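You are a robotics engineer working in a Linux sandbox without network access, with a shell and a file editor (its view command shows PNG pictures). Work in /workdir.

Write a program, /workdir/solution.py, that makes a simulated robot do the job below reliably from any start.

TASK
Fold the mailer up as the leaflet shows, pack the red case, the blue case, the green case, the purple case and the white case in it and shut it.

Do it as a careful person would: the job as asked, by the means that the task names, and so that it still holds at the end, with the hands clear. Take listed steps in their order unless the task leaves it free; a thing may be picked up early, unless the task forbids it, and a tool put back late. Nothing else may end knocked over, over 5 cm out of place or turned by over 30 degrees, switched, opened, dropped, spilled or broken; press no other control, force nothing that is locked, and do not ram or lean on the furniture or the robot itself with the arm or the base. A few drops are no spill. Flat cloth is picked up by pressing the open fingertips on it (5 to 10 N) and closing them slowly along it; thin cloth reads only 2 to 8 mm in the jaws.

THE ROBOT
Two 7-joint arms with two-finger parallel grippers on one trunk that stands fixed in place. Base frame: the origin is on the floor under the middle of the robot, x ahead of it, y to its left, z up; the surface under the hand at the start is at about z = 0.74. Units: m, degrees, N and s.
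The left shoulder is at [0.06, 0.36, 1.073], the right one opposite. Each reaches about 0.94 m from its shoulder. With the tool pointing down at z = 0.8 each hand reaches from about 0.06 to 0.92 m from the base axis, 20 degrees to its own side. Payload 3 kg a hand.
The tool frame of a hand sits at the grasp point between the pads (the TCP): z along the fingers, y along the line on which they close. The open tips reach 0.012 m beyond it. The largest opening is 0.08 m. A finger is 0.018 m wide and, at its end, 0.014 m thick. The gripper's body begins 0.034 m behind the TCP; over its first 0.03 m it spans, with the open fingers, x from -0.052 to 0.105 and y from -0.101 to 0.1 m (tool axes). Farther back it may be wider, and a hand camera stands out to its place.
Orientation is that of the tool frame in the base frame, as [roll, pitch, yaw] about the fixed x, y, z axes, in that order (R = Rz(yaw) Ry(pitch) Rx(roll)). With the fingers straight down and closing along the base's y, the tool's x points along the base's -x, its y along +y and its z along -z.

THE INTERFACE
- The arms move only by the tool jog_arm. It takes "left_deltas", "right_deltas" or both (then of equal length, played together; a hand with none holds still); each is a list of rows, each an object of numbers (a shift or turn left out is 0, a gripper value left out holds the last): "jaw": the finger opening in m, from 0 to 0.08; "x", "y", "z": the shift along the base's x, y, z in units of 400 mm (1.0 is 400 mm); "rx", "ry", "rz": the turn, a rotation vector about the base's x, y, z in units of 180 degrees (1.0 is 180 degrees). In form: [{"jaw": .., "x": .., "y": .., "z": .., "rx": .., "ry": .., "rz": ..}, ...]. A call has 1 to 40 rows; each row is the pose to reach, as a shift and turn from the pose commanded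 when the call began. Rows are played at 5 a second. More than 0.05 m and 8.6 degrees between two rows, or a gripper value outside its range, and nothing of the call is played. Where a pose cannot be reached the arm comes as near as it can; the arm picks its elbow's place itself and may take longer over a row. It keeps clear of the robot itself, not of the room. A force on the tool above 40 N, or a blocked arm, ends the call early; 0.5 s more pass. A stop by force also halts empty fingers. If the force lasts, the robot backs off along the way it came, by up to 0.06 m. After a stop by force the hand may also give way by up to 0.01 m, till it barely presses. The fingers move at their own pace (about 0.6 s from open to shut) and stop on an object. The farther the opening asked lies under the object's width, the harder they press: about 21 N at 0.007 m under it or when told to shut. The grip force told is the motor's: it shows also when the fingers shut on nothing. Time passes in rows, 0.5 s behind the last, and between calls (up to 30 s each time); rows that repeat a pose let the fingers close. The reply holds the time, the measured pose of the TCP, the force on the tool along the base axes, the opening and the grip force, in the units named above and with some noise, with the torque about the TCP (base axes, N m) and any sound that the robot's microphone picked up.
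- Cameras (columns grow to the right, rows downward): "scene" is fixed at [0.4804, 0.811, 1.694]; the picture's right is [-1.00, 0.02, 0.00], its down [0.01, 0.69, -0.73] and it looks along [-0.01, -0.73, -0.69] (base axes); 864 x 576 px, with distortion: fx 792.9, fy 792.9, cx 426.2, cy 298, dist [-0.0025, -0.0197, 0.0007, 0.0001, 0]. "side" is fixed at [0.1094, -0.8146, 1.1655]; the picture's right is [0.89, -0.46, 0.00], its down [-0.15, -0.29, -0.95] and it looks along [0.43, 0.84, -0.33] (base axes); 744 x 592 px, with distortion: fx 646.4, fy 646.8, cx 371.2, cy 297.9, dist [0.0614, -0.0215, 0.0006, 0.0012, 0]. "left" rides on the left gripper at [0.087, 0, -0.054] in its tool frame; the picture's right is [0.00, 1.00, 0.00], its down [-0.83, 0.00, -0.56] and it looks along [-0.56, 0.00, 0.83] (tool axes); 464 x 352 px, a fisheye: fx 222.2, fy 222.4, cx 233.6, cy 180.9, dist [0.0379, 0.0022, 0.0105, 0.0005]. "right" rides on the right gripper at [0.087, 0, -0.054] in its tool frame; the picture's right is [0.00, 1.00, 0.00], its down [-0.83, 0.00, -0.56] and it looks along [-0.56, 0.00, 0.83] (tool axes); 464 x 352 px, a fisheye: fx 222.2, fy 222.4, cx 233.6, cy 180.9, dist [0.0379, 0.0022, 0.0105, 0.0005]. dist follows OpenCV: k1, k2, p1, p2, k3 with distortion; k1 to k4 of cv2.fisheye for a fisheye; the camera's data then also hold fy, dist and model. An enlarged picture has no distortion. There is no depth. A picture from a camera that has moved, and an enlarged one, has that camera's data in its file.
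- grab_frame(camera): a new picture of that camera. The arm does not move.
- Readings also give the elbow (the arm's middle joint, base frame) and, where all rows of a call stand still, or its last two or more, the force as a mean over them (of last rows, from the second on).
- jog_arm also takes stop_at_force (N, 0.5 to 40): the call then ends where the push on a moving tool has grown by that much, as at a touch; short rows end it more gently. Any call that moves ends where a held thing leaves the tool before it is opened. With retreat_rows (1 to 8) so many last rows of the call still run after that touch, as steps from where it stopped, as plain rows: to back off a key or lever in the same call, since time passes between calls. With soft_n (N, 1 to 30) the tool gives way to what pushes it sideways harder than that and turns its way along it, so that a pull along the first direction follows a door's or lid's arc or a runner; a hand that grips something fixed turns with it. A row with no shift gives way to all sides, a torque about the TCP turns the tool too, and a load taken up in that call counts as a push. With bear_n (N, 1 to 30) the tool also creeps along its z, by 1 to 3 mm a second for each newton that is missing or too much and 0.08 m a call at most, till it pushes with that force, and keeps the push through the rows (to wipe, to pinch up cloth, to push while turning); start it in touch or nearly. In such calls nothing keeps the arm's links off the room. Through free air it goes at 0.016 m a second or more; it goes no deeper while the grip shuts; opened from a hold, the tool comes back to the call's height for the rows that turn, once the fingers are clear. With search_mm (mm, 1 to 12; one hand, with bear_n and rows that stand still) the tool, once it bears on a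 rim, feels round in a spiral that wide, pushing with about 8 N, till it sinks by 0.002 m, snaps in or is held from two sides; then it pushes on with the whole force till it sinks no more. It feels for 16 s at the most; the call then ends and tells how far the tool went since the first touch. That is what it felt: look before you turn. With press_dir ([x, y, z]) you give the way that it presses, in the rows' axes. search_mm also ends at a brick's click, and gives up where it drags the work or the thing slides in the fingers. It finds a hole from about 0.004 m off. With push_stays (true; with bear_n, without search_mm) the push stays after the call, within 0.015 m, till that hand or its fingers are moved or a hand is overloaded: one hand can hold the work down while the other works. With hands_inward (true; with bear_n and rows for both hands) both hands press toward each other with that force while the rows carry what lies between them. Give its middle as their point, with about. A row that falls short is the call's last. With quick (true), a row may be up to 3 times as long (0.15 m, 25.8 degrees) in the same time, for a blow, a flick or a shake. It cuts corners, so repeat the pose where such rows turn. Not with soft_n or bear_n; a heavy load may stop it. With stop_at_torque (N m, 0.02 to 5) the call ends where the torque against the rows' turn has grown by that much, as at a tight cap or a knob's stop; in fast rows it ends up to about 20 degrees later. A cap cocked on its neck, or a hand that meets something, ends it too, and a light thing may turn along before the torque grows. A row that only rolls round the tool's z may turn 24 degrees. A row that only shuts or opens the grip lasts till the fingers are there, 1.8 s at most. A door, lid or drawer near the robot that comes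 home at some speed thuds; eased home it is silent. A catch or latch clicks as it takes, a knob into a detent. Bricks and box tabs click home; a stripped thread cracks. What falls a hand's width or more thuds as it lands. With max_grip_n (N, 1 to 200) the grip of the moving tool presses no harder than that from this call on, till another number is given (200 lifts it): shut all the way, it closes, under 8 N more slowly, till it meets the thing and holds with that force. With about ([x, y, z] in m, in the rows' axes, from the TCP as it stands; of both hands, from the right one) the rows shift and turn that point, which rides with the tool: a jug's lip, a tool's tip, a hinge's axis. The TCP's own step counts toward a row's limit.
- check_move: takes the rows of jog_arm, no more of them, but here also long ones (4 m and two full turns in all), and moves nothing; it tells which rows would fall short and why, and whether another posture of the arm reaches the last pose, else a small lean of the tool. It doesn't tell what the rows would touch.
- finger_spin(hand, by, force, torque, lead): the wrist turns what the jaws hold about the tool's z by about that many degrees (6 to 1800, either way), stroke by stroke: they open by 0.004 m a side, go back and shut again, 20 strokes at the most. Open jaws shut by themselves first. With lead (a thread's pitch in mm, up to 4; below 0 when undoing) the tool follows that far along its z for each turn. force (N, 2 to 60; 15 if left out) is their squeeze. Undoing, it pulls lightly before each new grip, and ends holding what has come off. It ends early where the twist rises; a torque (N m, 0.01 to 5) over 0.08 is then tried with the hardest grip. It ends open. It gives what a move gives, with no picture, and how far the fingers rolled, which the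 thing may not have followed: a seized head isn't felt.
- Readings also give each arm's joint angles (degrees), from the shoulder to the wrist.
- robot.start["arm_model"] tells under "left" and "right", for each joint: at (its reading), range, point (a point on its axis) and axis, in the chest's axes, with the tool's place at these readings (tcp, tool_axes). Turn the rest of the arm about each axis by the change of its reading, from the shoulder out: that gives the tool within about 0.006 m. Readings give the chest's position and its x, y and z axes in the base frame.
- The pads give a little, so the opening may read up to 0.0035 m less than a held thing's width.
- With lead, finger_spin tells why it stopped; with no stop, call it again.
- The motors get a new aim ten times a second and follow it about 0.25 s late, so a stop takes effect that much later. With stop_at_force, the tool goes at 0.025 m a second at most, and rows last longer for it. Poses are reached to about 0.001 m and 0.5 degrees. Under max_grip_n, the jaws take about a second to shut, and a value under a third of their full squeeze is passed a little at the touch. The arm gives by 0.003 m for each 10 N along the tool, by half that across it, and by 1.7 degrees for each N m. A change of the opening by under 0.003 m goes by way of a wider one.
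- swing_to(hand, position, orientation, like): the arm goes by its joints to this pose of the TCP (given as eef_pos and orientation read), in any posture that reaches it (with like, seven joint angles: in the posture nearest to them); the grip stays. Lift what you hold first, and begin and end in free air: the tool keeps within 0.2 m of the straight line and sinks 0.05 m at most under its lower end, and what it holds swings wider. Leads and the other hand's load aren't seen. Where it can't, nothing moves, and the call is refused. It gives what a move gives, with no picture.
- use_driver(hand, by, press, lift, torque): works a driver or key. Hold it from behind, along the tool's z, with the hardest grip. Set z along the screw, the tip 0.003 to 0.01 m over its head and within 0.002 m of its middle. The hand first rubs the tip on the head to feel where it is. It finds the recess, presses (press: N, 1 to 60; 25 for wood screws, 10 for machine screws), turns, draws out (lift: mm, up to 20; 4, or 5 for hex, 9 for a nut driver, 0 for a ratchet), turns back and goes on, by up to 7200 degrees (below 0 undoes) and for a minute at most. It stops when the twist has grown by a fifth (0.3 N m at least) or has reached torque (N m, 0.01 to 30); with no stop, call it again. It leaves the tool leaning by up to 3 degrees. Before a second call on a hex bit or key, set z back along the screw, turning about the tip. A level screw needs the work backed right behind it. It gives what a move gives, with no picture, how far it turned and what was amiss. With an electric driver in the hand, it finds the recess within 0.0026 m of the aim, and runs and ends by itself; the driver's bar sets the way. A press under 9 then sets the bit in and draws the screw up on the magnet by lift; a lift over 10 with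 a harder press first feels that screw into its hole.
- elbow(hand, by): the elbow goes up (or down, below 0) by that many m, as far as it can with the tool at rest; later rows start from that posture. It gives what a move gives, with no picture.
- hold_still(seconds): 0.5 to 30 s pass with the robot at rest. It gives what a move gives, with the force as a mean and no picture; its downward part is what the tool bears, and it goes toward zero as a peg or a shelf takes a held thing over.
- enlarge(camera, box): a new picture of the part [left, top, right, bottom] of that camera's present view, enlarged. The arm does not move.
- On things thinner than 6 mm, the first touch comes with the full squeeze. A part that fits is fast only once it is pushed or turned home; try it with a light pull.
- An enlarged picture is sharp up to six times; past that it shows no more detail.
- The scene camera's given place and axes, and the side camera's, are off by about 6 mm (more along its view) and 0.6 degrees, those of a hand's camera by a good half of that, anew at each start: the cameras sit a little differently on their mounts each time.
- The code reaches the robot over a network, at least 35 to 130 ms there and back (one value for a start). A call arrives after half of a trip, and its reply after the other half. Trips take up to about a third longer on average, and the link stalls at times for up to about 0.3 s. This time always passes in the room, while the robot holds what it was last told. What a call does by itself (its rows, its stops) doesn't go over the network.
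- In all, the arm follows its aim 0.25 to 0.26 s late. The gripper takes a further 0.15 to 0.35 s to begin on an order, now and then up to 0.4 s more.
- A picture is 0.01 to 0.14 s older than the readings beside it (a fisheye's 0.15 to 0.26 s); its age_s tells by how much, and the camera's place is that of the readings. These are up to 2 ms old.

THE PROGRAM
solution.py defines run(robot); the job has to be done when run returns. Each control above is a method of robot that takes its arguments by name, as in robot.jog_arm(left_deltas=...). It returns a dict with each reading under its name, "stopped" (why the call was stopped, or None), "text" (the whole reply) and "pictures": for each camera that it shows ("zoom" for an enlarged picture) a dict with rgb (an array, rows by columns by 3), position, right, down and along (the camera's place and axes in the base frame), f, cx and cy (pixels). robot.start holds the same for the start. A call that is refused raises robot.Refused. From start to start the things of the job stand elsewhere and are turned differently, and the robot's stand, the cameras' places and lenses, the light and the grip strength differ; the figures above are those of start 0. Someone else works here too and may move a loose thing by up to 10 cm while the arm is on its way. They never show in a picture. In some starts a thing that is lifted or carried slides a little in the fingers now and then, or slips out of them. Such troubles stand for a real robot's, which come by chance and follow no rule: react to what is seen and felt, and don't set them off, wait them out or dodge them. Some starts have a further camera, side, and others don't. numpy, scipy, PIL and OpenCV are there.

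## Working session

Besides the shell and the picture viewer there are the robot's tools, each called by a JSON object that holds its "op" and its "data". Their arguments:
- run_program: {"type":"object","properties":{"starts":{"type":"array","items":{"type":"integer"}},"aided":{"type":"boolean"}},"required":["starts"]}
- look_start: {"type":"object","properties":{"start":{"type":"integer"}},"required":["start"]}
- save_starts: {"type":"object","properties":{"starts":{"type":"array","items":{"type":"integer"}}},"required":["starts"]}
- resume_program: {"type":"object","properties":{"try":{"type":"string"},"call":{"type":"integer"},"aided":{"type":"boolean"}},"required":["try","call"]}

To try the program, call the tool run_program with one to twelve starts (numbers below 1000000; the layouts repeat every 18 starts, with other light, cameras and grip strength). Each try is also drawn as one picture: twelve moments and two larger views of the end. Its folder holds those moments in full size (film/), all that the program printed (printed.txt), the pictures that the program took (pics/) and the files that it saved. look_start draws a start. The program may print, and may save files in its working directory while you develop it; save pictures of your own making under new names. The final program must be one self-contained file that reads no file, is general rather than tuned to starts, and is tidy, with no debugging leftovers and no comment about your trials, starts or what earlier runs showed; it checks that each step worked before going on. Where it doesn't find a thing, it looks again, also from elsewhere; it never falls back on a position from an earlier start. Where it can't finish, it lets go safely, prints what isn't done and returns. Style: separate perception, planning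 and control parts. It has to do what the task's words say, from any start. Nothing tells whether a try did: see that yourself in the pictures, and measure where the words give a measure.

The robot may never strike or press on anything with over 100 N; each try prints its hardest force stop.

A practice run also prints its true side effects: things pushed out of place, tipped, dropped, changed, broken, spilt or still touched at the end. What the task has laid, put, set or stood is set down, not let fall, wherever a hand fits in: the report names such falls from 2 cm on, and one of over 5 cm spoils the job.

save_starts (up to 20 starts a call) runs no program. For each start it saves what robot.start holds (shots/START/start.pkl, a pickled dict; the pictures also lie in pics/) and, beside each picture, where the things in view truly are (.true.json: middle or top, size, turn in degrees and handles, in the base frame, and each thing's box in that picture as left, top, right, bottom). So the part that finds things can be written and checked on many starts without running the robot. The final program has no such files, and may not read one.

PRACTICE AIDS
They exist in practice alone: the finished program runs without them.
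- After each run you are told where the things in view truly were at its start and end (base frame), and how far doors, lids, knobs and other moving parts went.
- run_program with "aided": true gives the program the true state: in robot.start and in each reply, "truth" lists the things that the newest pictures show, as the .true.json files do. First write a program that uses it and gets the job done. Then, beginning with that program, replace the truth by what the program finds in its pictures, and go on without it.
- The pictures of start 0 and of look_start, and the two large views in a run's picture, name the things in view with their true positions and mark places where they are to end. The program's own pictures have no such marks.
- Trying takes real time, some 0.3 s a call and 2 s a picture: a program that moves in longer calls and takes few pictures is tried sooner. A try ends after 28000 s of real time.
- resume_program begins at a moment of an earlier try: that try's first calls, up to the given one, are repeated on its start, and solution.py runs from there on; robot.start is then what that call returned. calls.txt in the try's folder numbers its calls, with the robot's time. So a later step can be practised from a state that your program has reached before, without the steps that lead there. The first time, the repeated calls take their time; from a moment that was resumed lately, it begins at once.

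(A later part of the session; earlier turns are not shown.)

```bash
cd /workdir && cat src/e_job.py
```

```text
# ======================================================================================================================
# The job
# ======================================================================================================================

class Unfinished(Exception):
    """The job cannot be taken further."""


class Job:
    def __init__(self, robot):
        self.arms = Arms(robot)
        self.mailer = self.table = self.station = None
        self.cases = {}
        self.packed = {}        # places in the mailer frame

    def stages(self):
        return [('finding the mailer and the cases', self.survey),
                ('folding up the sides', self.fold_sides),
                ('bringing the mailer to the edge of the table', self.go_to_station),
                ('folding in the ears', self.fold_ears),
                ('folding and latching the front wall', self.fold_front),
                ('folding the wings', self.fold_wings),
                ('folding the flap and the back wall', self.fold_back),
                ('packing the cases', self.pack),
                ('shutting the lid', self.shut),
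                ('taking the hands clear', self.withdraw)]

    # ---- Looking ----

    def views(self, middle, spread, height, inward=False, lean=0.0):
        """Pictures from both hands, held on either side of a place."""
        with suppress(Hitch):
            self.arms.travel({hand: Pose(vec(middle[0], middle[1] + side * spread, height), tool(90 * side if inward else 180, lean), 80)
                              for hand, side in (('left', 1), ('right', -1))})
        views = [self.arms.view(hand) for hand in SHOULDER]
        self.arms.raise_elbows()
        return views

    def wide_views(self, x=580):
        return self.views((x, 0), 150, 330, lean=-12)

    def near_views(self, focus=PIVOT):
        return self.views(placed(focus, self.mailer.pose), 130, TRAVEL_HEIGHT, inward=True)

    def low_views(self):
        return self.views(placed(PIVOT, self.mailer.pose) - (60, 0), 130, 150)

    def close_view(self, place):
        hand = min(SHOULDER, key=lambda hand: stretch(hand, place))
        with suppress(Hitch):
            self.arms.travel({hand: Pose(vec(*place, TRAVEL_HEIGHT), tool(180), 80)})
        return self.arms.view(hand)

    def survey(self):
        for x in 580, 480, 680:
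            views = self.wide_views(x)
            fit = fit_mailer(views, search_mailer(views, Mailer(vec(600, 0, 0)), range(-180, 180, 6)))
            self.mailer = fit.mailer
            if fit.matched > 0.3:
                views += self.low_views() + self.near_views()
                fit = fit_mailer(views, self.mailer, calibrate=True)
                self.mailer, self.arms.mounts = fit.mailer, fit.mounts
                self.cases = find_cases(views, CASES, *WORKSPACE)
                self.table = map_table(views, self.mailer, self.cases.values())
                if fit.matched > 0.75 and self.table:
                    break
        else:
            raise Unfinished('the mailer or the edge of the table was not found')
        for name in CASES:
            if name not in self.cases:
                self.search_case(name)
        self.station = choose_station(self.table, self.mailer)

    def look(self, *unsure):
        """Measures where the mailer and the loose cases are now, and the folds that have just been worked on."""
        views = []
        focus = vec(0, np.clip(PANELS[unsure[0]].hinge[1], -40, 100)) if {'front wall', 'flap'} & set(unsure) else PIVOT
        for vantage, turn in (partial(self.near_views, focus), 30), (self.low_views, 30), (self.wide_views, 180):
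            views += vantage()
            fit = refit_mailer(views, self.mailer, unsure, turn)
            if fit.matched > 0.6:
                self.mailer = fit.mailer
                self.track_cases(views)
                return
        raise Unfinished('the mailer could not be made out')

    def track_cases(self, views):
        """Follows the cases from where they were. One counts as packed once it is seen in a slot, and till it is seen outside."""
        for name, case in self.cases.items() if self.gape() > 60 else ():
            place = placed(self.packed[name], self.mailer.pose) if name in self.packed else case.pose[:2]
            if seen := self.find_case(views, name, place, 110):
                stays = self.packed.pop(name, None) is not None and self.mailer.holds(seen.pose)
                if stays or self.fold('flap') > 20 and lies_packed(self.mailer, seen):
                    self.packed[name] = self.mailer.local(seen.pose)

    def find_case(self, views, name, place, reach):
        """Notes where a case is, if it shows within reach of a place."""
        case = find_cases(views, [name], place, reach).get(name)
        if case and self.mailer.holds(case.pose):
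            case = find_cases(views, [name], case.pose[:2], 15, CASE_HEIGHT + CARD).get(name, case)
        if case:
            self.cases[name] = case
        return case

    def search_case(self, name):
        """Looks all over the table for a case that is not where it was thought to be, then closely at what resembles it."""
        middle, views = placed(PIVOT, self.mailer.pose), []
        for vantage in [self.near_views, self.wide_views] + [partial(self.views, (x, middle[1]), 210, 200) for x in (700, 560, 430)]:
            views += vantage()
            if self.find_case(views[-2:], name, *WORKSPACE):
                return
        for place in likely_places(views, [name], *WORKSPACE)[name]:
            if self.find_case([self.close_view(place)], name, place, 60):
                return
        raise Unfinished(f'the {name} case was not found')

    # ---- Trying ----

    def hands(self, side=None):
        """The hand on a side of the mailer and the other one, in a frame in which that side is +x."""
        side = side or lead_side(self.station)
        frame = Frame(self.mailer.pose, side)
        return [Hand(self.arms, hand_at(self.mailer.pose, s), frame) for s in (side, -side)]

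    def make_way(self, hand, poses):
        if goals := self.arms.way_for(hand, poses):
            self.arms.move({other: [self.arms.aims[other].at_height(200), goal] for other, goal in goals.items()})

    def let_go(self):
        """Opens fingers that hold card, and lifts the working hand off while the mailer is still held down."""
        for name in SHOULDER:
            hand = Hand(self.arms, name)
            with suppress(Hitch):
                if self.arms.readings[f'{name}_grasp_force'] > 5 and hand.opening > 0.8:
                    hand.grip(hand.opening + 18)
                if self.arms.pin and self.arms.pin.hand != name:
                    hand.go(hand.aim.at_height(max(hand.aim.at[2], 110)), step=15)

    def attempt(self, action, expected, done, tries=4):
        """Repeats an action, which should leave the folds as expected, till a look shows that it is done."""
        for _ in range(tries):
            if done():
                return
            self.make_room()
            try:
                action()
            except Hitch as hitch:
                print(f'Looking again: {hitch}')
            self.let_go()
            self.mailer = self.mailer.moved(folds=expected)
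            self.look(*expected)
        if not done():
            raise Unfinished(f'it did not work in {tries} tries')

    def fold(self, name):
        return self.mailer.folds.get(name, 0)

    # ---- Folding ----

    def fold_sides(self):
        for side in 1, -1:
            name = f'side{side:+}'

            def action():
                lead, helper = self.hands(side)
                helper.pin_card(0, 28)
                fold_panel(lead, 96.5, 0, 37.5, self.fold(name), 160, 12)

            self.attempt(action, {name: 93, f'front ear{side:+}': -36, f'back ear{side:+}': -36}, lambda: self.fold(name) > 76, 6)

    def fold_ears(self):
        for side in 1, -1:
            ears = {f'front ear{side:+}': -1, f'back ear{side:+}': 1}

            def action():
                lead, helper = self.hands(side)
                helper.pin_card(0, 24, 44)
                for name, end in ears.items():
                    if self.fold(name) < 83:
                        fold_ear(lead, end)
                right_side(lead)

            self.attempt(action, dict.fromkeys(ears, 87), lambda: min(map(self.fold, ears)) >= 83, 6)

    def at_station(self):
        off = self.mailer.pose - self.station
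        return abs(off[:2] @ heading(self.table.edge[2])) < 6 and np.hypot(*off[:2]) < 25 and abs(wrap(off[2])) < 5

    def go_to_station(self):
        def action():
            slide = plan_slide(self.mailer.pose, self.station)
            self.make_way(slide.hand, [Frame(pose).to_table(slide.grip) for pose in [self.mailer.pose, *slide.poses[::-4][::-1]]])
            slide_mailer(self.arms, self.mailer, slide)
            self.mailer = self.mailer.moved(self.station)

        self.attempt(action, {}, self.at_station)

    def fold_front(self):
        clicks = self.arms.clicks

        def action():
            lead, helper = self.hands(-lead_side(self.station))      # the nearer arm would be cramped at the table's edge
            helper.pin_card(85, 23, 80)
            raise_front(lead, *map(self.fold, ('front wall', 'wall top', 'inner wall')))
            press_inner_wall(lead)
            squeeze_front(lead)
            helper.go(helper.aim.at_height(70), Pose(vec(-170, 60, TRAVEL_HEIGHT), tool(180)))
            latch_front(lead, lambda: self.arms.clicks >= clicks + 2)

        self.attempt(action, {'front wall': 90, 'wall top': 82, 'inner wall': 97}, lambda: self.fold('front wall') > 80)

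    def fold_wings(self):
        for side in 1, -1:
            name = f'wing{side:+}'

            def action():
                lead, helper = self.hands(side)
                helper.pin_card(155, 28, 40)
                fold_panel(lead, 91.8, 155, 30, self.fold(name), 158, 10)

            self.attempt(action, {name: 95}, lambda: self.fold(name) > 80, 6)

    def fold_back(self):
        def flap():
            lead, helper = self.hands()
            hold_front_wall(helper, 4.5)
            crease_flap(lead)
            tip_mailer(helper, 0)

        def back_wall():
            lead, helper = self.hands()
            hold_front_wall(helper, 4.5)
            raise_back_wall(lead, helper)

        self.attempt(flap, {'flap': 65}, lambda: self.fold('flap') > 45)
        self.attempt(back_wall, {'back wall': 24}, lambda: self.fold('back wall') > 14)

    def gape(self):
        return 180 - self.fold('back wall') - self.fold('lid')

    def shut(self):
        def action():
            lead, helper = self.hands()
            if self.gape() < 18:
                press_lid(lead)
            else:
                shut_lid(lead, helper, self.fold('back wall'), self.fold('lid'), max(0, 80 - self.table.depth(self.mailer.pose[:2])))

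        self.attempt(action, {'back wall': 90, 'lid': 90}, lambda: self.gape() < 7, 6)
        if len(self.packed) < len(CASES):
            raise Unfinished('a case came out of the mailer again')

    def withdraw(self):
        with suppress(Hitch):
            self.arms.travel({hand: Pose(vec(500, 300 * side, 300), tool(180), 80) for hand, side in (('left', 1), ('right', -1))})

    # ---- Moving cases ----

    def reserved(self):
        """Distance of each cell of the table from the room that the folding still needs."""
        if self.at_station():
            polygons = [placed(STATION_ROOM, self.mailer.pose)]
        else:
            narrow = self.mailer.moved(folds={'side+1': 90, 'side-1': 90})
            polygons = [placed(STATION_ROOM, self.station)] + plan_slide(self.mailer.pose, self.station).swept(narrow)
        if min(self.fold('side+1'), self.fold('side-1')) <= 76:
            polygons += [placed(SIDES_ROOM, self.mailer.pose)]
        if self.fold('front wall') < 20:
            polygons += [placed(EARS_ROOM, pose) for pose in (self.mailer.pose, self.station)]
        return clearance(self.table.grid, self.table.grid.mask(polygons))

    def obstacles(self, name):
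        return Obstacles(self.table, self.mailer, [case for case in self.cases.values() if case.name != name])

    def make_room(self):
        """Moves loose cases out of the way of the folding."""
        for _ in range(12):
            reserved = self.reserved()
            in_the_way = [name for name, case in self.cases.items()
                          if name not in self.packed and self.table.grid.value(reserved, case.outline()).min() < 4]
            if not in_the_way:
                return
            name = min(in_the_way, key=lambda name: choose_grasp(self.cases[name], self.obstacles(name))[1])
            try:
                self.park(name, reserved)
            except Hitch as hitch:
                print(f'Looking again: {hitch}')
                self.look()
        raise Unfinished('the cases could not be moved out of the way')

    def approach(self, name):
        """Brings a hand over a case, as its own camera then sees it. Returns the grasp."""
        for _ in range(6):
            case = self.cases[name]
            grasp = choose_grasp(case, self.obstacles(name))[0]
            self.arms.travel({grasp.hand: grasp.pose(case.pose, 80, 52)})
            seen = self.find_case([self.arms.view(grasp.hand)], name, case.pose[:2], 110)
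            if not seen:
                self.search_case(name)
                continue
            turn = wrap(seen.pose[2] - grasp.azimuth, 90)
            if np.linalg.norm(seen.pose[:2] - case.pose[:2]) < 10 and abs(turn) < 10:
                return replace(grasp, azimuth=grasp.azimuth + turn)
        raise Hitch(f'the {name} case was not where it had been seen')

    def park(self, name, reserved):
        grasp = self.approach(name)
        case = self.cases[name]
        parking = choose_parking(self.table, case, grasp.hand, self.obstacles(name), reserved)
        if parking is None:
            raise Unfinished(f'there is no room to put the {name} case aside')
        place, azimuth = parking[0], grasp.azimuth if grasp.lean else parking[1]
        goal = replace(grasp, azimuth=azimuth).pose(place, GRIP_HEIGHT)
        self.make_way(grasp.hand, [goal])
        move_case(Hand(self.arms, grasp.hand), grasp.pose(case.pose, GRIP_HEIGHT), [], goal)
        self.cases[name] = Case(name, vec(*place, azimuth))

    def pack(self):
        for _ in range(4 * len(CASES)):
            loose = [name for name in CASES if name not in self.packed]
            if not loose:
                return
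            try:
                self.pack_case(loose[0])
            except Hitch as hitch:
                print(f'Looking again: {hitch}')
            self.look()
        raise Unfinished('the cases could not all be packed')

    def pack_case(self, name):
        if choose_grasp(self.cases[name], self.obstacles(name))[0].lean > 2:
            self.park(name, self.reserved())
        grasp = self.approach(name)
        case, pose = self.cases[name], self.mailer.pose
        slot = choose_slot(self.packed.values(), self.mailer.local(case.pose))
        azimuth = pose[2] - 90 if abs(slot[0]) > 20 else pose[2] + 180 * (grasp.hand != hand_at(pose, 1))
        start = grasp.pose(case.pose, GRIP_HEIGHT + CARD * self.mailer.holds(case.pose))
        goal = Pose(vec(*placed(slot, pose), GRIP_HEIGHT + CARD), tool(azimuth))
        way = [grasp.pose(point, CARRY_HEIGHT) for point in way_round_lid(self.mailer, case.pose)]
        self.make_way(grasp.hand, [*way, goal])
        move_case(Hand(self.arms, grasp.hand), start, way, goal)
        self.cases[name] = Case(name, vec(*goal.at[:2], azimuth))


def run(robot):
    job = Job(robot)
    stages = job.stages()
    for number, (_, stage) in enumerate(stages):
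        try:
            stage()
        except (Unfinished, Hitch) as trouble:
            job.let_go()
            print(f'Stopped, since {trouble}. Not done: ' + '; '.join(name for name, _ in stages[number:]) + '.')
            return
    print('The mailer is folded, packed and shut.')
```

```bash
cd /workdir && cat src/a_geom.py src/b_see.py | head -330
```

```text
"""Folds a card mailer, packs five cases in it and shuts it.

Units are mm, degrees and N. The table frame is the robot's base frame lifted to the table top. The mailer frame has its
origin under the middle of the mailer's floor, x along its length and y toward its lid.
"""
import itertools
import re
from contextlib import suppress
from dataclasses import dataclass, field, replace
from functools import partial

import cv2
import numpy as np
from scipy import ndimage
from scipy.spatial.transform import Rotation

# ======================================================================================================================
# Geometry
# ======================================================================================================================

TABLE_Z = 740.0
UP = np.array([0.0, 0.0, 1.0])
AXES = {'x': (1, 0, 0), 'y': (0, 1, 0), 'z': (0, 0, 1)}


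def vec(*values):
    return np.array(values, float)


def rot(axis, angle):
    """Rotation matrix about a named or given unit axis."""
    x, y, z = AXES[axis] if isinstance(axis, str) else axis
    cross = np.array([[0, -z, y], [z, 0, -x], [-y, x, 0]], float)
    angle = np.radians(angle)
    return np.eye(3) + np.sin(angle) * cross + (1 - np.cos(angle)) * cross @ cross


def heading(angle):
    """Unit vector in a plane."""
    return vec(np.cos(np.radians(angle)), np.sin(np.radians(angle)))


def bearing(v):
    return np.degrees(np.arctan2(v[1], v[0]))


def wrap(angle, period=360.0):
    return (angle + period / 2) % period - period / 2


def rectangle(x0, x1, y0, y1):
    return np.array([(x0, y0), (x1, y0), (x1, y1), (x0, y1)], float)


def mirrored(half):
    """A polygon that is symmetric in x, from one of its halves."""
    return np.array(half + [(-x, y) for x, y in half[::-1]], float)


def placed(points, pose):
    """Points of a plane moved to the pose (x, y, yaw)."""
    return np.asarray(points, float) @ rot('z', pose[2])[:2, :2].T + pose[:2]


def at_height(points, z):
    points = np.asarray(points, float)
    return np.concatenate([points, np.full(points.shape[:-1] + (1,), float(z))], -1)


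# ======================================================================================================================
# What is known of the things
# ======================================================================================================================

CARD = 2.8              # thickness of the card
CASE_WIDTH, CASE_HEIGHT = 37.0, 26.0
CASES = ('red', 'blue', 'green', 'purple', 'white')
WORKSPACE = vec(620, 0), vec(300, 420)      # middle and half size of the part of the table that the hands reach


@dataclass
class Panel:
    """A stiff piece of the blank, drawn flat. It folds up about its hinge; `out` points from the hinge into the panel."""
    parent: str
    hinge: tuple
    out: tuple
    outline: np.ndarray

    def rim(self, spacing=5.0):
        """Points along the outline, and the outline's direction at each."""
        points, directions = [], []
        for a, b in zip(self.outline, np.roll(self.outline, -1, 0)):
            length = np.linalg.norm(b - a)
            count = max(1, round(length / spacing))
            points += [a + (b - a) * (k + 0.5) / count for k in range(count)]
            directions += [(b - a) / length] * count
        return np.array(points), np.array(directions)


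def blank_panels():
    panels = {
        'floor': Panel('', (0, 0), (0, 1), rectangle(-96.5, 96.5, -56.5, 56.5)),
        'front wall': Panel('floor', (0, -56.5), (0, -1), rectangle(-98.5, 98.5, -93.3, -56.5)),
        'wall top': Panel('front wall', (0, -93.3), (0, -1), rectangle(-94.5, 94.5, -100.5, -93.3)),
        'inner wall': Panel('wall top', (0, -100.5), (0, -1),
                            mirrored([(94.5, -100.5), (92, -135.5), (70, -135.5), (70, -138.5), (36, -138.5), (36, -135.5)])),
        'back wall': Panel('floor', (0, 56.5), (0, 1), rectangle(-96.5, 96.5, 56.5, 94)),
        'lid': Panel('back wall', (0, 94), (0, 1), rectangle(-93.5, 93.5, 94, 197.3)),
        'flap': Panel('lid', (0, 197.3), (0, 1), mirrored([(88, 197.3), (76.5, 225.3)])),
    }
    front_ear = [(100, -53.5), (132.4, -53.5), (132.4, -81), (122.5, -100.7), (100, -100.7)]
    back_ear = [(100, 53.5), (132, 53.5), (132, 78), (122.5, 97.4), (100, 97.4)]
    wing = [(93.5, 100), (102.5, 104), (109, 111), (116, 121), (122, 132), (122, 179), (93.5, 190)]
    for s in (1, -1):
        flip = vec(s, 1)
        side = f'side{s:+}'
        panels[side] = Panel('floor', (96.5 * s, 0), (s, 0), rectangle(96.5, 134, -53.5, 53.5) * flip)
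        panels[f'front ear{s:+}'] = Panel(side, (0, -53.5), (0, -1), front_ear * flip)
        panels[f'back ear{s:+}'] = Panel(side, (0, 53.5), (0, 1), back_ear * flip)
        panels[f'wing{s:+}'] = Panel('lid', (91.8 * s, 0), (s, 0), wing * flip)
    return panels


PANELS = blank_panels()


@dataclass
class Mailer:
    """Where the mailer lies (x, y, yaw) and how far its panels are folded."""
    pose: np.ndarray
    folds: dict = field(default_factory=dict)

    def moved(self, pose=None, folds=None):
        return Mailer(self.pose if pose is None else np.array(pose, float), {**self.folds, **(folds or {})})

    def local(self, place):
        """A place on the table in the mailer frame."""
        return (place[:2] - self.pose[:2]) @ rot('z', self.pose[2])[:2, :2]

    def holds(self, place):
        return (abs(self.local(place)) < (96.5, 56.5)).all()

    def frames(self):
        """For each panel, the turn and shift that take its flat drawing into the table frame."""
        frames = {'': (rot('z', self.pose[2]), vec(self.pose[0], self.pose[1], 0))}
        for name, panel in PANELS.items():
            turn, shift = frames[panel.parent]
            if self.folds.get(name):
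                fold = rot((panel.out[1], -panel.out[0], 0), self.folds[name])
                pivot = vec(*panel.hinge, CARD / 2)
                turn, shift = turn @ fold, shift + turn @ (pivot - fold @ pivot)
            frames[name] = turn, shift
        return frames

    def faces(self):
        """For each panel, the corners of its lower and upper face in the table frame."""
        frames = self.frames()
        return {name: [at_height(panel.outline, z) @ frames[name][0].T + frames[name][1] for z in (0, CARD)]
                for name, panel in PANELS.items()}


# ======================================================================================================================
# Perception
# ======================================================================================================================

def sample(image, pixels, border=0.0):
    """Values of an image at the given (column, row) places."""
    pixels = np.asarray(pixels, np.float32)
    grid = pixels.reshape(-1, pixels.shape[-2], 2)
    values = cv2.remap(image, grid, None, cv2.INTER_LINEAR, borderMode=cv2.BORDER_CONSTANT, borderValue=(border,) * 3)
    return values.reshape(pixels.shape[:-1] + image.shape[2:])


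class View:
    """One picture of a hand camera, with the camera's place in the table frame."""

    def __init__(self, hand, picture, opening, mount, grey=None):
        self.hand, self.picture, self.mount = hand, picture, mount
        self.place = np.array(picture['position']) * 1000 - TABLE_Z * UP
        self.axes = np.array([picture[key] for key in ('right', 'down', 'along')]).T
        self.rgb = picture['rgb'].astype(np.float32)
        self.clear = self._clear_of_hand(opening)
        self.balance(self._commonest_grey() if grey is None else grey)

    def balance(self, grey):
        """Takes the camera's colour cast out; `grey` is the table's colour."""
        self.grey = grey
        self.colour = self.rgb / grey.astype(np.float32)
        red, green, blue = np.moveaxis(self.colour, -1, 0)
        self.light = (red + green + blue) / 3
        self.brown = (red - blue) / (self.light + 20)
        self.shade = np.log(cv2.GaussianBlur(self.light, (0, 0), 0.7) + 10)
        self.card = (self.brown > 0.2) & (green > blue) & (green > 0.6 * red) & (red > green)

    def _commonest_grey(self):
        rgb = cv2.blur(self.rgb, (3, 3))[self.clear]
        tint = np.log(rgb[:, [0, 2]] + 1) - np.log(rgb[:, [1]] + 1)
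        pale = (rgb.min(1) > 60) & (rgb.max(1) < 250) & (abs(tint[:, 0] - tint[:, 1]) < 0.25) & (abs(tint).max(1) < 0.2)
        red, blue = np.exp(np.median(tint[pale], 0)) if pale.any() else (1, 1)
        return vec(red, 1, blue)

    def _pixels(self, local):
        """Fisheye projection of points in the camera's axes."""
        picture = self.picture
        radius = np.hypot(local[..., 0], local[..., 1]) + 1e-9
        angle = np.arctan2(radius, local[..., 2])
        scale = angle * np.polyval([*picture['dist'][::-1], 1], np.minimum(angle, 1.5) ** 2) / radius
        return local[..., :2] * scale[..., None] * (picture['f'], picture['fy']) + (picture['cx'], picture['cy'])

    def project(self, points, mount=None):
        """Pixels of points in the table frame. The mount is the camera's shift and turn from its given place."""
        mount = self.mount if mount is None else mount
        turn = Rotation.from_rotvec(mount[3:], degrees=True).as_matrix()
        return self._pixels(((points - self.place) @ self.axes - mount[:3]) @ turn)

    def _clear_of_hand(self, opening):
        """Pixels that show the room rather than the lens's rim, the fingers or the gripper's body."""
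        rows, columns = np.indices(self.rgb.shape[:2])
        right, down = (columns - self.picture['cx']) / self.picture['f'], (rows - self.picture['cy']) / self.picture['f']
        clear = ((np.hypot(right, down) < 1.02) & (down < 0.66 - 0.24 * right ** 2)).astype(np.uint8)
        to_camera = np.array([(0, 1, 0), (-0.827, 0, -0.563), (-0.563, 0, 0.827)]).T
        share = np.linspace(0, 1, 12)[:, None, None, None]
        for s in (1, -1):
            for section in [(-2, 14), (17, 14), (-2, -10), (19, -10)], [(-2, -8), (20, -4), (0, -36), (42, -36)]:
                corners = np.array([(x, s * (opening / 2 + y), z) for x in (-12, 12) for y, z in section])
                points = (corners[:, None] * share + corners[None] * (1 - share)).reshape(-1, 3)
                pixels = self._pixels((points - (87, 0, -54)) @ to_camera)
                cv2.fillConvexPoly(clear, cv2.convexHull(pixels.astype(np.int32)), 0)
        return ndimage.binary_erosion(clear, iterations=3)

    def shows(self, pixels):
        return sample(self.clear.astype(np.float32), pixels) > 0.99

    def silhouette(self, mailer, zoom=2):
        """Mask of the mailer as this camera would see it, `zoom` times finer than the picture."""
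        mask = np.zeros(np.multiply(self.clear.shape, zoom), np.uint8)
        share = np.linspace(0, 1, 8, endpoint=False)[None, :, None]
        for lower, upper in mailer.faces().values():
            rings = [(face[:, None] * (1 - share) + np.roll(face, -1, 0)[:, None] * share).reshape(-1, 3) for face in (lower, upper)]
            lower, upper = np.round(((self.project(np.array(rings)) + 0.5) * zoom - 0.5) * 8).astype(np.int32)
            strips = np.stack([lower, np.roll(lower, -1, 0), np.roll(upper, -1, 0), upper], 1)
            for polygons in [lower], [upper], strips[::2], strips[1::2]:
                cv2.fillPoly(mask, list(polygons), 1, shift=3)
        return mask


class Grid:
    """A top view of a part of the table: rows go along x, columns along y."""

    def __init__(self, low, high, cell):
        self.low, self.cell = np.array(low, float), cell
        self.shape = tuple(np.ceil((np.array(high) - self.low) / cell).astype(int))
        self.points = np.moveaxis(np.mgrid[:self.shape[0], :self.shape[1]], 0, -1) * cell + self.low

    def mask(self, polygons):
        mask = np.zeros(self.shape, np.uint8)
        for polygon in polygons:
            cv2.fillPoly(mask, [np.round((polygon[:, :2] - self.low)[:, ::-1] / self.cell * 8).astype(np.int32)], 1, shift=3)
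        return mask.astype(bool)

    def value(self, image, points):
        return ndimage.map_coordinates(image, np.moveaxis((points - self.low) / self.cell, -1, 0), order=1, mode='nearest')


def search_mailer(views, guess, turns):
    """Rough search of the whole table for the card's shape, trying the guess turned by each of `turns`."""
    grid = Grid((150, -600), (1100, 600), 4.0)
    seen = []
    for view in views:
        pixels = view.project(at_height(grid.points, CARD))
        seen.append((view, pixels, (sample(view.card.astype(np.float32), pixels) - 0.5) * view.shows(pixels)))
    best = -np.inf, guess
    for turn in turns:
        trial = guess.moved(guess.pose + (0, 0, turn))
        score = 0
        for view, pixels, evidence in seen:
            if trial.folds:
                shape = sample(view.silhouette(trial, 1), pixels).astype(np.float32)
            else:
                shape = grid.mask([faces[0] for faces in trial.faces().values()]).astype(np.float32)
            template = 2 * shape - cv2.dilate(shape, np.ones((13, 13)))
            score = score + np.fft.irfft2(np.fft.rfft2(evidence) * np.conj(np.fft.rfft2(template)), grid.shape)
        peak = np.unravel_index(np.argmax(score), grid.shape)
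        if score[peak] > best[0]:
            shift = wrap(np.array(peak), np.array(grid.shape)) * grid.cell
            best = score[peak], trial.moved(trial.pose + (*shift, 0))
    return best[1]


class Rims:
    """Points along the edges of both faces of all panels."""

    def __init__(self):
        self.parts = {}
        for name, panel in PANELS.items():
            points, directions = panel.rim()
            self.parts[name] = np.concatenate([[at_height(points + step * directions, z) for step in (0, 1)] for z in (0, CARD)], 1)
        self.owner = np.concatenate([[name] * part.shape[1] for name, part in self.parts.items()])

    def of(self, mailer):
        """The points in the table frame, and as many again 1 mm farther along their edges."""
        frames = mailer.frames()
        return np.concatenate([part @ frames[name][0].T + frames[name][1] for name, part in self.parts.items()], 1)


RIMS = Rims()


def match_edges(view, mailer, reach):
    """Pairs the points on the mailer's expected outline with the card's edge in the picture, up to `reach` pixels off.

    Returns the points' numbers, the outline's normals, the edge's pixels, and how many points should have shown."""
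    pixels, ahead = view.project(RIMS.of(mailer))
    along = (ahead - pixels) / (np.linalg.norm(ahead - pixels, axis=1, keepdims=True) + 1e-9)
    normals = along[:, ::-1] * (1, -1)
    mask = view.silhouette(mailer)

    def covered(offsets):
        return sample(mask, (pixels[:, None] + normals[:, None] * np.array(offsets)[:, None] + 0.5) * 2 - 0.5) > 0

    normals[covered([1.0])[:, 0]] *= -1
    inner, outer = covered([-0.8, -2.5]), covered([0.9, 2, 3.5, 5])
    offsets = np.arange(-reach - 2, reach + 2.1, 0.5)
    lines = pixels[:, None] + normals[:, None] * offsets[:, None]
    usable = np.flatnonzero(inner.all(1) & ~outer.any(1) & view.shows(lines[:, abs(offsets) < 4]).all(1))
    if not len(usable):
        return usable, normals[usable], pixels[usable], 0
    lines, normals = lines[usable], normals[usable]
    brown = sum(sample(view.brown, lines + along[usable, None] * k) for k in (-1, 0, 1)) / 3
    drop = -ndimage.gaussian_filter1d(brown, 1.5, axis=1, order=1)
    inside, outside = np.roll(brown, 4, 1), np.roll(brown, -4, 1)
```

```bash
cd /workdir && cat src/a_geom.py src/b_see.py | tail -n +331
```

```text
    good = (inside > 0.2) & (inside < 0.95) & (abs(outside) < 0.2) & (abs(offsets) <= reach) & view.shows(lines)
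    merit = np.where(good, drop * (1 - 0.5 * (offsets / reach) ** 2), 0)
    rows, peak = np.arange(len(usable)), np.clip(merit.argmax(1), 1, len(offsets) - 2)
    before, top, after = (drop[rows, peak + k] for k in (-1, 0, 1))
    fine = np.clip((after - before) / (2 * np.maximum(2 * top - before - after, 1e-6)), -1, 1)
    edges = lines[rows, peak] + normals * fine[:, None] * 0.5
    found = merit[rows, peak] > 0.015
    return usable[found], normals[found], edges[found], len(usable)


@dataclass
class Fit:
    mailer: Mailer
    mounts: dict
    matched: float          # share of the expected outline that was found in its place
    spread: np.ndarray      # standard deviations of x, y and yaw


def fit_mailer(views, guess, loose=None, calibrate=False, reaches=(12, 8, 5, 3, 3)):
    """Fits the mailer's outline to the pictures. `loose` tells for each uncertain fold how far off it may be.

    With `calibrate`, the cameras' mounts are fitted too."""
    loose = loose or {}
    hands = sorted({view.hand for view in views}) if calibrate else []
    mounts = {view.hand: view.mount for view in views}
    prior = np.concatenate([guess.pose, [guess.folds.get(name, 0) for name in loose], np.zeros(6 * len(hands)), [-0.3]])
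    leeway = np.concatenate([[30, 30, 15], list(loose.values()), *[[3.5, 3.5, 4, 0.35, 0.35, 0.35]] * len(hands), [0.1]])

    def unpack(x):
        fitted = x[3 + len(loose):-1].reshape(-1, 6)
        return guess.moved(x[:3], dict(zip(loose, x[3:]))), {**mounts, **dict(zip(hands, fitted))}

    def misfit(x, matches):
        mailer, mount = unpack(x)
        points = RIMS.of(mailer)[0]
        return np.concatenate([((view.project(points[index], mount[view.hand]) - edges) * normals).sum(1) + x[-1]
                               for view, (index, normals, edges, _) in zip(views, matches)])

    x = prior.copy()
    for reach in reaches:
        mailer, mount = unpack(x)
        for view in views:
            view.mount = mount[view.hand]
        matches = [match_edges(view, mailer, reach) for view in views]
        errors = misfit(x, matches)
        slopes = np.stack([(misfit(x + 0.01 * step, matches) - errors) / 0.01 for step in np.eye(len(x))], 1)
        step = np.zeros(len(x))
        for width in np.geomspace(reach, reach / 4, 5):
            weights = 0.3 / (1 + ((errors + slopes @ step) / width) ** 2) ** 2
            normal = slopes.T * weights @ slopes + np.diag(leeway ** -2.0)
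            step = -np.linalg.solve(normal, slopes.T * weights @ errors + (x - prior) / leeway ** 2)
        x = x + step
    expected = sum(match[3] for match in matches)
    errors = misfit(x, matches)
    return Fit(*unpack(x), (abs(errors) < 1.5).sum() / max(expected, 30), np.sqrt(np.diag(np.linalg.inv(normal))[:3]))


def likeness(view, mailer):
    """How well the mailer's outline covers the card in a picture, and its raised rims lie on edges."""
    points = RIMS.of(mailer)
    pixels, ahead = view.project(points[:, points[0, :, 2] > 8]) if points[0, :, 2].max() > 8 else view.project(points[:, :1])
    normals = (ahead - pixels)[:, ::-1] * (1, -1) / (np.linalg.norm(ahead - pixels, axis=1, keepdims=True) + 1e-9)
    across = sample(view.shade, pixels[:, None] + normals[:, None] * np.arange(-2, 3)[:, None])
    contrast = np.minimum(abs(across[:, 2:] - across[:, :-2]).max(1), 0.3)
    return ((view.card - 0.5) * view.clear * view.silhouette(mailer, 1)).sum() + 8 * (contrast - 0.13) @ view.shows(pixels)


OPEN_LIDS = [{'back wall': 50, 'lid': 38}, {'back wall': 26, 'lid': 2}]      # where a lid that is let go springs back to


def best_fold(views, mailer, name):
    """The mailer with a fold, and those that go with it, as the pictures show them best; in doubt it stays as it is."""
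    if name == 'front wall':
        trials = [{name: wall, 'wall top': top, 'inner wall': inner} for wall in range(0, 91, 10)
                  for top, inner in ((0, 0), (25, 0), (50, 0), (70, 0), (55, 45), (82, 97))]
    elif name == 'lid':
        trials = [{'back wall': wall, name: lid} for wall in range(10, 91, 10) for lid in range(0, 91, 10)]
    elif name in ('wall top', 'inner wall') or name == 'back wall' and mailer.folds.get('lid'):
        trials = []
    else:
        trials = [{name: angle} for angle in range(-44 if 'ear' in name else 0, 121, 4)]

    def score(folds):
        change = sum(abs(angle - mailer.folds.get(name, 0)) for name, angle in folds.items())
        return sum(likeness(view, mailer.moved(folds=folds)) for view in views) - 0.5 * change

    return mailer.moved(folds=max([{}, *trials], key=score))


def refit_mailer(views, guess, unsure, turn):
    """Fits a mailer that may have been shifted and turned by up to `turn`, and whose `unsure` folds may be at any angle."""
    loose = {**{name: 3 for name, angle in guess.folds.items() if angle}, **dict.fromkeys(unsure, 8)}
    shapes = [guess] + [guess.moved(folds=folds) for folds in OPEN_LIDS if 'lid' in unsure]
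    fits = []
    for search, shape in itertools.product((False, True), shapes):
        fit = fit_mailer(views, search_mailer(views, shape, range(-turn, turn + 1, 6)) if search else shape, loose)
        if unsure:
            mailer = shape.moved(fit.mailer.pose)
            for name in unsure:
                mailer = best_fold(views, mailer, name)
            fit = fit_mailer(views, mailer, loose, reaches=(6, 4, 3))
        fits.append(fit)
        if fit.matched > 0.8:
            break
    return max(fits, key=lambda fit: fit.matched)


@dataclass
class Case:
    name: str
    pose: np.ndarray        # x, y and the yaw of one of its sides
    merit: float = 0.0

    def outline(self):
        half = CASE_WIDTH / 2
        return placed(rectangle(-half, half, -half, half), self.pose)


def has_tint(colour, name):
    """Pixels of the named case's hue."""
    red, green, blue = np.moveaxis(colour + 4, -1, 0)
    if name == 'red':
        return (red > 1.7 * green) & (red > 1.5 * blue) & (blue > 0.75 * green)
    if name == 'blue':
        return (blue > 1.4 * green) & (blue > 1.45 * red) & (green > 0.85 * red)
    if name == 'green':
        return (green > 1.4 * red) & (green > 1.15 * blue)
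    if name == 'purple':
        return (blue > 1.35 * green) & (red > 1.18 * green) & (blue > red)
    return (np.ptp(colour, axis=-1) < 0.22 * green) & (green > 45)


class TopView:
    """A picture redrawn from above at the height of the cases' tops."""

    def __init__(self, view, grid, top):
        pixels = view.project(at_height(grid.points, top))
        self.grid, self.colour, self.shown = grid, sample(view.colour, pixels), view.shows(pixels)
        rays = at_height(grid.points, top) - view.place
        self.grain = (rays ** 2).sum(-1) / abs(rays[..., 2]) / view.picture['f']

    def ring_score(self, name):
        """How well each cell matches the gold ring in the middle of the named case's top."""
        red, green, blue = np.moveaxis(self.colour, -1, 0)
        gold = np.ascontiguousarray({'white': red - blue, 'green': red}.get(name, green))
        half, span = round(11 / self.grid.cell), round(28 / self.grid.cell) | 1
        radius = np.hypot(*np.mgrid[-half:half + 1, -half:half + 1]) * self.grid.cell
        blur = 0.5 + 0.8 * min(self.grain[self.shown].mean(), 1.8) if self.shown.any() else 1
        template = np.exp(-0.5 * ((radius - 5.6) / blur) ** 2).astype(np.float32)
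        match = np.pad(cv2.matchTemplate(gold, template, cv2.TM_CCOEFF_NORMED), half)
        tinted = cv2.blur((has_tint(self.colour, name) & self.shown).astype(np.float32), (span, span))
        return np.clip(match, 0, 1) * np.clip(2.5 * tinted - 0.4, 0, 1) * self.shown

    def square(self, centre):
        """The yaw of a case's top round a centre, and how clearly its sides show (0 to 1)."""
        yaws = np.arange(-45, 45)
        side = np.stack(np.meshgrid(np.arange(14, 22.1, 0.5), np.arange(-13, 14), indexing='ij'), -1)
        points = np.array([[placed(side, (*centre, yaw + quarter)) for quarter in (0, 90, 180, 270)] for yaw in yaws])
        profile = sample(np.log(self.colour + 10), (points - self.grid.low)[..., ::-1] / self.grid.cell).mean(3)
        steps = np.linalg.norm(profile[:, :, 3:] - profile[:, :, :-3], axis=-1).max(2)
        strength = ndimage.gaussian_filter1d(np.sqrt(steps).sum(1), 2, mode='wrap')
        return yaws[strength.argmax()], min(1.0, 4 * (1 - strength.min() / (strength.max() + 1e-9)))


def measure_case(view, name, place, top):
    """The case near a place in one picture, and the picture's grain there in mm."""
    above = TopView(view, Grid(place - 36, place + 36, 0.5), top)
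    score = above.ring_score(name) * (np.linalg.norm(above.grid.points - place, axis=-1) < 10)
    centre = above.grid.points[np.unravel_index(score.argmax(), score.shape)] if score.any() else place
    yaw, clearness = above.square(centre)
    return Case(name, vec(*centre, yaw), score.max() * clearness), above.grain.mean()


def least_merit(name, grain):
    """Coarse pictures mislead more easily, and printed paper can pass for the white case."""
    return np.interp(grain, (1, 1.5), (0.68, 0.79)) if name == 'white' else np.interp(grain, (2.5, 3.5), (0.55, 0.68))


def likely_places(views, names, centre, reach, top=CASE_HEIGHT):
    """For each named case, the three places within reach of a centre that look most like it."""
    grid = Grid(centre - reach - 20, centre + reach + 20, 1.25)
    tops = [TopView(view, grid, top) for view in views]
    places = {}
    for name in names:
        votes = sum(ndimage.maximum_filter(above.ring_score(name), 3) ** 4 for above in tops)
        votes = ndimage.gaussian_filter(votes, 1)
        peaks = (votes == ndimage.maximum_filter(votes, 25)) & (votes > 0.03)
        places[name] = grid.points[peaks][np.argsort(-votes[peaks])[:3]]
    return places


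def find_cases(views, names, centre, reach, top=CASE_HEIGHT):
    """Those of the named cases that show within reach of a centre."""
    found = {}
    for name, places in likely_places(views, names, centre, reach, top).items():
        best = 0.0
        for place in places:
            sightings = [(case, grain) for case, grain in (measure_case(view, name, place, top) for view in views)
                         if case.merit > least_merit(name, grain)]
            trust = sum(case.merit ** 2 for case, _ in sightings)
            if trust > best:
                best, found[name] = trust, max(sightings, key=lambda pair: pair[0].merit ** 2 / pair[1])[0]
    return found


@dataclass
class Table:
    grid: Grid
    free: np.ndarray        # cells of bare table, or under the mailer or a case
    edge: np.ndarray        # a point of the near edge, and the bearing from there into the table

    def depth(self, points):
        """How far points lie behind the near edge."""
        return (points - self.edge[:2]) @ heading(self.edge[2])


def fit_edge(points):
    """The line that most of the points lie on, as a point and the bearing of its normal; None unless it stands out."""
    def support(points):
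        lines = []
        for angle in np.arange(-12, 12.1, 0.25):
            votes = np.convolve(np.histogram(points @ heading(angle), np.arange(1000) - 0.5)[0], np.bartlett(9), 'same')
            lines.append((votes.max(), votes.argmax(), angle))
        return max(lines)

    votes, depth, angle = support(points)
    rival = support(points[abs(points @ heading(angle) - depth) > 12])[0]
    return vec(*heading(angle) * depth, angle) if votes > max(120, 2 * rival) else None


def map_table(views, mailer, cases):
    """Finds the bare table as the smooth grey region round the mailer, and its near edge as the line on which all views agree."""
    grid = Grid((200, -600), (1100, 600), 3.0)
    blank = grid.mask([faces[0] for faces in mailer.faces().values()])
    away = ndimage.distance_transform_edt(~blank) * grid.cell
    seeds = (away > 9) & (away < 40) & (grid.points[..., 0] > mailer.pose[0])
    free, borders = np.zeros(grid.shape, bool), []
    for view in views:
        shade = np.log(cv2.GaussianBlur(view.colour, (0, 0), 0.8) + 10)
        slope = np.hypot(*np.gradient(shade.mean(2)))
        labels, count = ndimage.label(ndimage.binary_opening((slope < 0.035) & (np.ptp(shade, axis=2) < 0.17) & view.clear))
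        pixels = view.project(at_height(grid.points, 0))
        regions = ndimage.map_coordinates(labels, np.moveaxis(pixels[..., ::-1], -1, 0), order=0)
        bare = (np.bincount(regions[seeds], minlength=count + 1) > 40)[regions] & (regions > 0)
        free |= bare
        step = abs(np.gradient(sample(view.shade, pixels), axis=0))
        border = (step > 0.04) & (step == ndimage.maximum_filter1d(step, 7, 0)) & np.roll(bare, -4, 0) & np.roll(view.shows(pixels), 2, 0)
        borders.append(grid.points[border & (away > 12) & (grid.points[..., 0] < mailer.pose[0])])
    edge = fit_edge(np.concatenate(borders))
    if edge is None:
        return None
    table = Table(grid, free, edge)
    loose = blank | grid.mask([case.outline() for case in cases])
    free |= ndimage.distance_transform_edt(~loose) * grid.cell < 8
    table.free = ndimage.binary_closing(free, iterations=5) & (table.depth(grid.points) > 0)
    return table
```

```bash
cd /workdir && ./lg 080_start39 7 xxx | cut -c1-260 | head -60; ./lg 080_start39 | cut -c1-200 | head -40; ls runs/080_start39* 
```

```text
== 080_start39
#### 7 packing the cases (call 336, 830 s)
337 837s _cross<travel |l -295,16.2,199.8 F-0,1,-0 j79.9/0 |r -39,275.6,79.5 F0,-0,-0 j51.4/0 | 
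  CASES  red:[722. -25.] m0.80 e1.1 a0
339 839s make_way<pack_case |l -470,1.6,200.4 F0,-1,-0 j79.9/0 | 
340 842s move_case<pack_case |r 722,-24.5,22.7 F0,-1,0 j51.4/0 r[ 1 -1 10] t0 | 
341 844s grip<move_case |r 722,-24.4,22.8 F0,-0,-0 j36.2/35 r[ 1  1 10] t0 | 
342 846s move_case<pack_case |r 721,-24.5,68.1 F1,0,-0 j36.2/35 r[1 0 9] t0 | 
343 848s move_case<pack_case |r 730,85.8,67.8 F-1,0,-1 j36.2/35 r[ 1  0 10] t0 |  right hand OOR: row 5 (row 5: the arm is stretched; short by 0.013 m and 0.0 degrees)
344 853s move_case<pack_case |r 721,98.6,69.1 F-0,-0,-0 j36.2/35 r[1 0 9] t0 |  right hand OOR: row 23 (row 23: the arm is stretched; short by 0.011 m and 0.0 degrees)
345 855s lower_case<move_case |r 720,97.8,49.4 F-0,-0,-0 j36.2/35 r[1 0 9] t0 |  right hand OOR: row 5 (row 5: the arm is stretched; short by 0.005 m and 0.0 degrees)
346 856s lower_case<move_case |r 720,97.9,49.3 F1,-0,1 j36.2/35 r[1 0 9] t0 |  touch
347 858s grip<release_case |r 720,97.9,49.3 F-0,-0,-0 j44.2/0 r[15 -8 31] t90 | 
348 859s release_case<move_case |r 719,98.7,84.7 F-1,-0,-0 j44.2/0 r[16 -7 67] t90 | 
  PRINT Looking again: a pose was out of reach
349 863s _cross<travel |l -130,31.8,169.7 F0,-0,-0 j79.9/0 |r 129,55.7,169.3 F1,-1,0 j80.1/0 | 
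  FIT 2v matched 0.98 cpu 0.4 err [ 0.6 -0.6  0.3] w+=101/93 w-=103/94
352 869s _cross<travel |l -297,17.3,200.8 F0,1,1 j79.9/0 |r -40,275.0,80.1 F0,1,0 j51.9/0 | 
  CASES  red:none
354 873s _cross<travel |l -129,32.5,170.3 F0,-0,0 j79.9/0 |r 129,53.5,170.6 F-0,-0,-0 j79.9/0 | 
357 877s _cross<travel |l -203,116.2,330.4 F0,0,1 j79.9/0 |r 95,142.1,330.7 F-0,-0,0 j79.9/0 | 
360 880s _cross<travel |l -226,236.1,199.7 F-0,0,-0 j79.9/0 |r 195,269.2,200.2 F0,1,-0 j79.9/0 | 
363 883s _cross<travel |l -215,93.7,198.7 F0,-1,0 j79.9/0 |r 202,131.5,200.0 F0,-1,0 j79.9/0 | 
366 885s _cross<travel |l -204,-33.6,199.8 F0,-1,0 j79.9/0 |r 214,1.8,200.4 F0,-1,-0 j79.9/0 | 
369 890s _cross<travel |l -170,275.7,170.2 F0,1,0 j79.9/0 | 
  CASES  red:none
== 080_start39
  mailer [479.7  31.  104.6] edge [350.   0.   0.] station [424. -45. -90.] lead 1
343 848s move_case<pack_case |r 730,85.8,67.8 F-1,0,-1 j36.2/35 r[ 1  0 10] t0 |  right hand OOR: row 5 (row 5: the arm is stretched; short by 0.013 m and 0.0 degrees)
344 853s move_case<pack_case |r 721,98.6,69.1 F-0,-0,-0 j36.2/35 r[1 0 9] t0 |  right hand OOR: row 23 (row 23: the arm is stretched; short by 0.011 m and 0.0 degrees)
345 855s lower_case<move_case |r 720,97.8,49.4 F-0,-0,-0 j36.2/35 r[1 0 9] t0 |  right hand OOR: row 5 (row 5: the arm is stretched; short by 0.005 m and 0.0 degrees)
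  PRINT Looking again: a pose was out of reach
#### FAILED the red case was not found
  PRINT FAILED the red case was not found
  TRUE clicks 2 fw=89 wt=80 iw=98 bw=25 l=1 f=65 s+=90 fe+=90 be+=82 w+=93 s-=92 fe-=90 be-=94 w-=94 | r[-173.  275.   18.] b[-122.  265.   13.] g[-200.  202.   13.] p[223. 168.  13.] w[113. 261.  13.
calls.txt
film
film.png
log.txt
pics
printed.txt
solution.py
states.pkl
views.pkl
```

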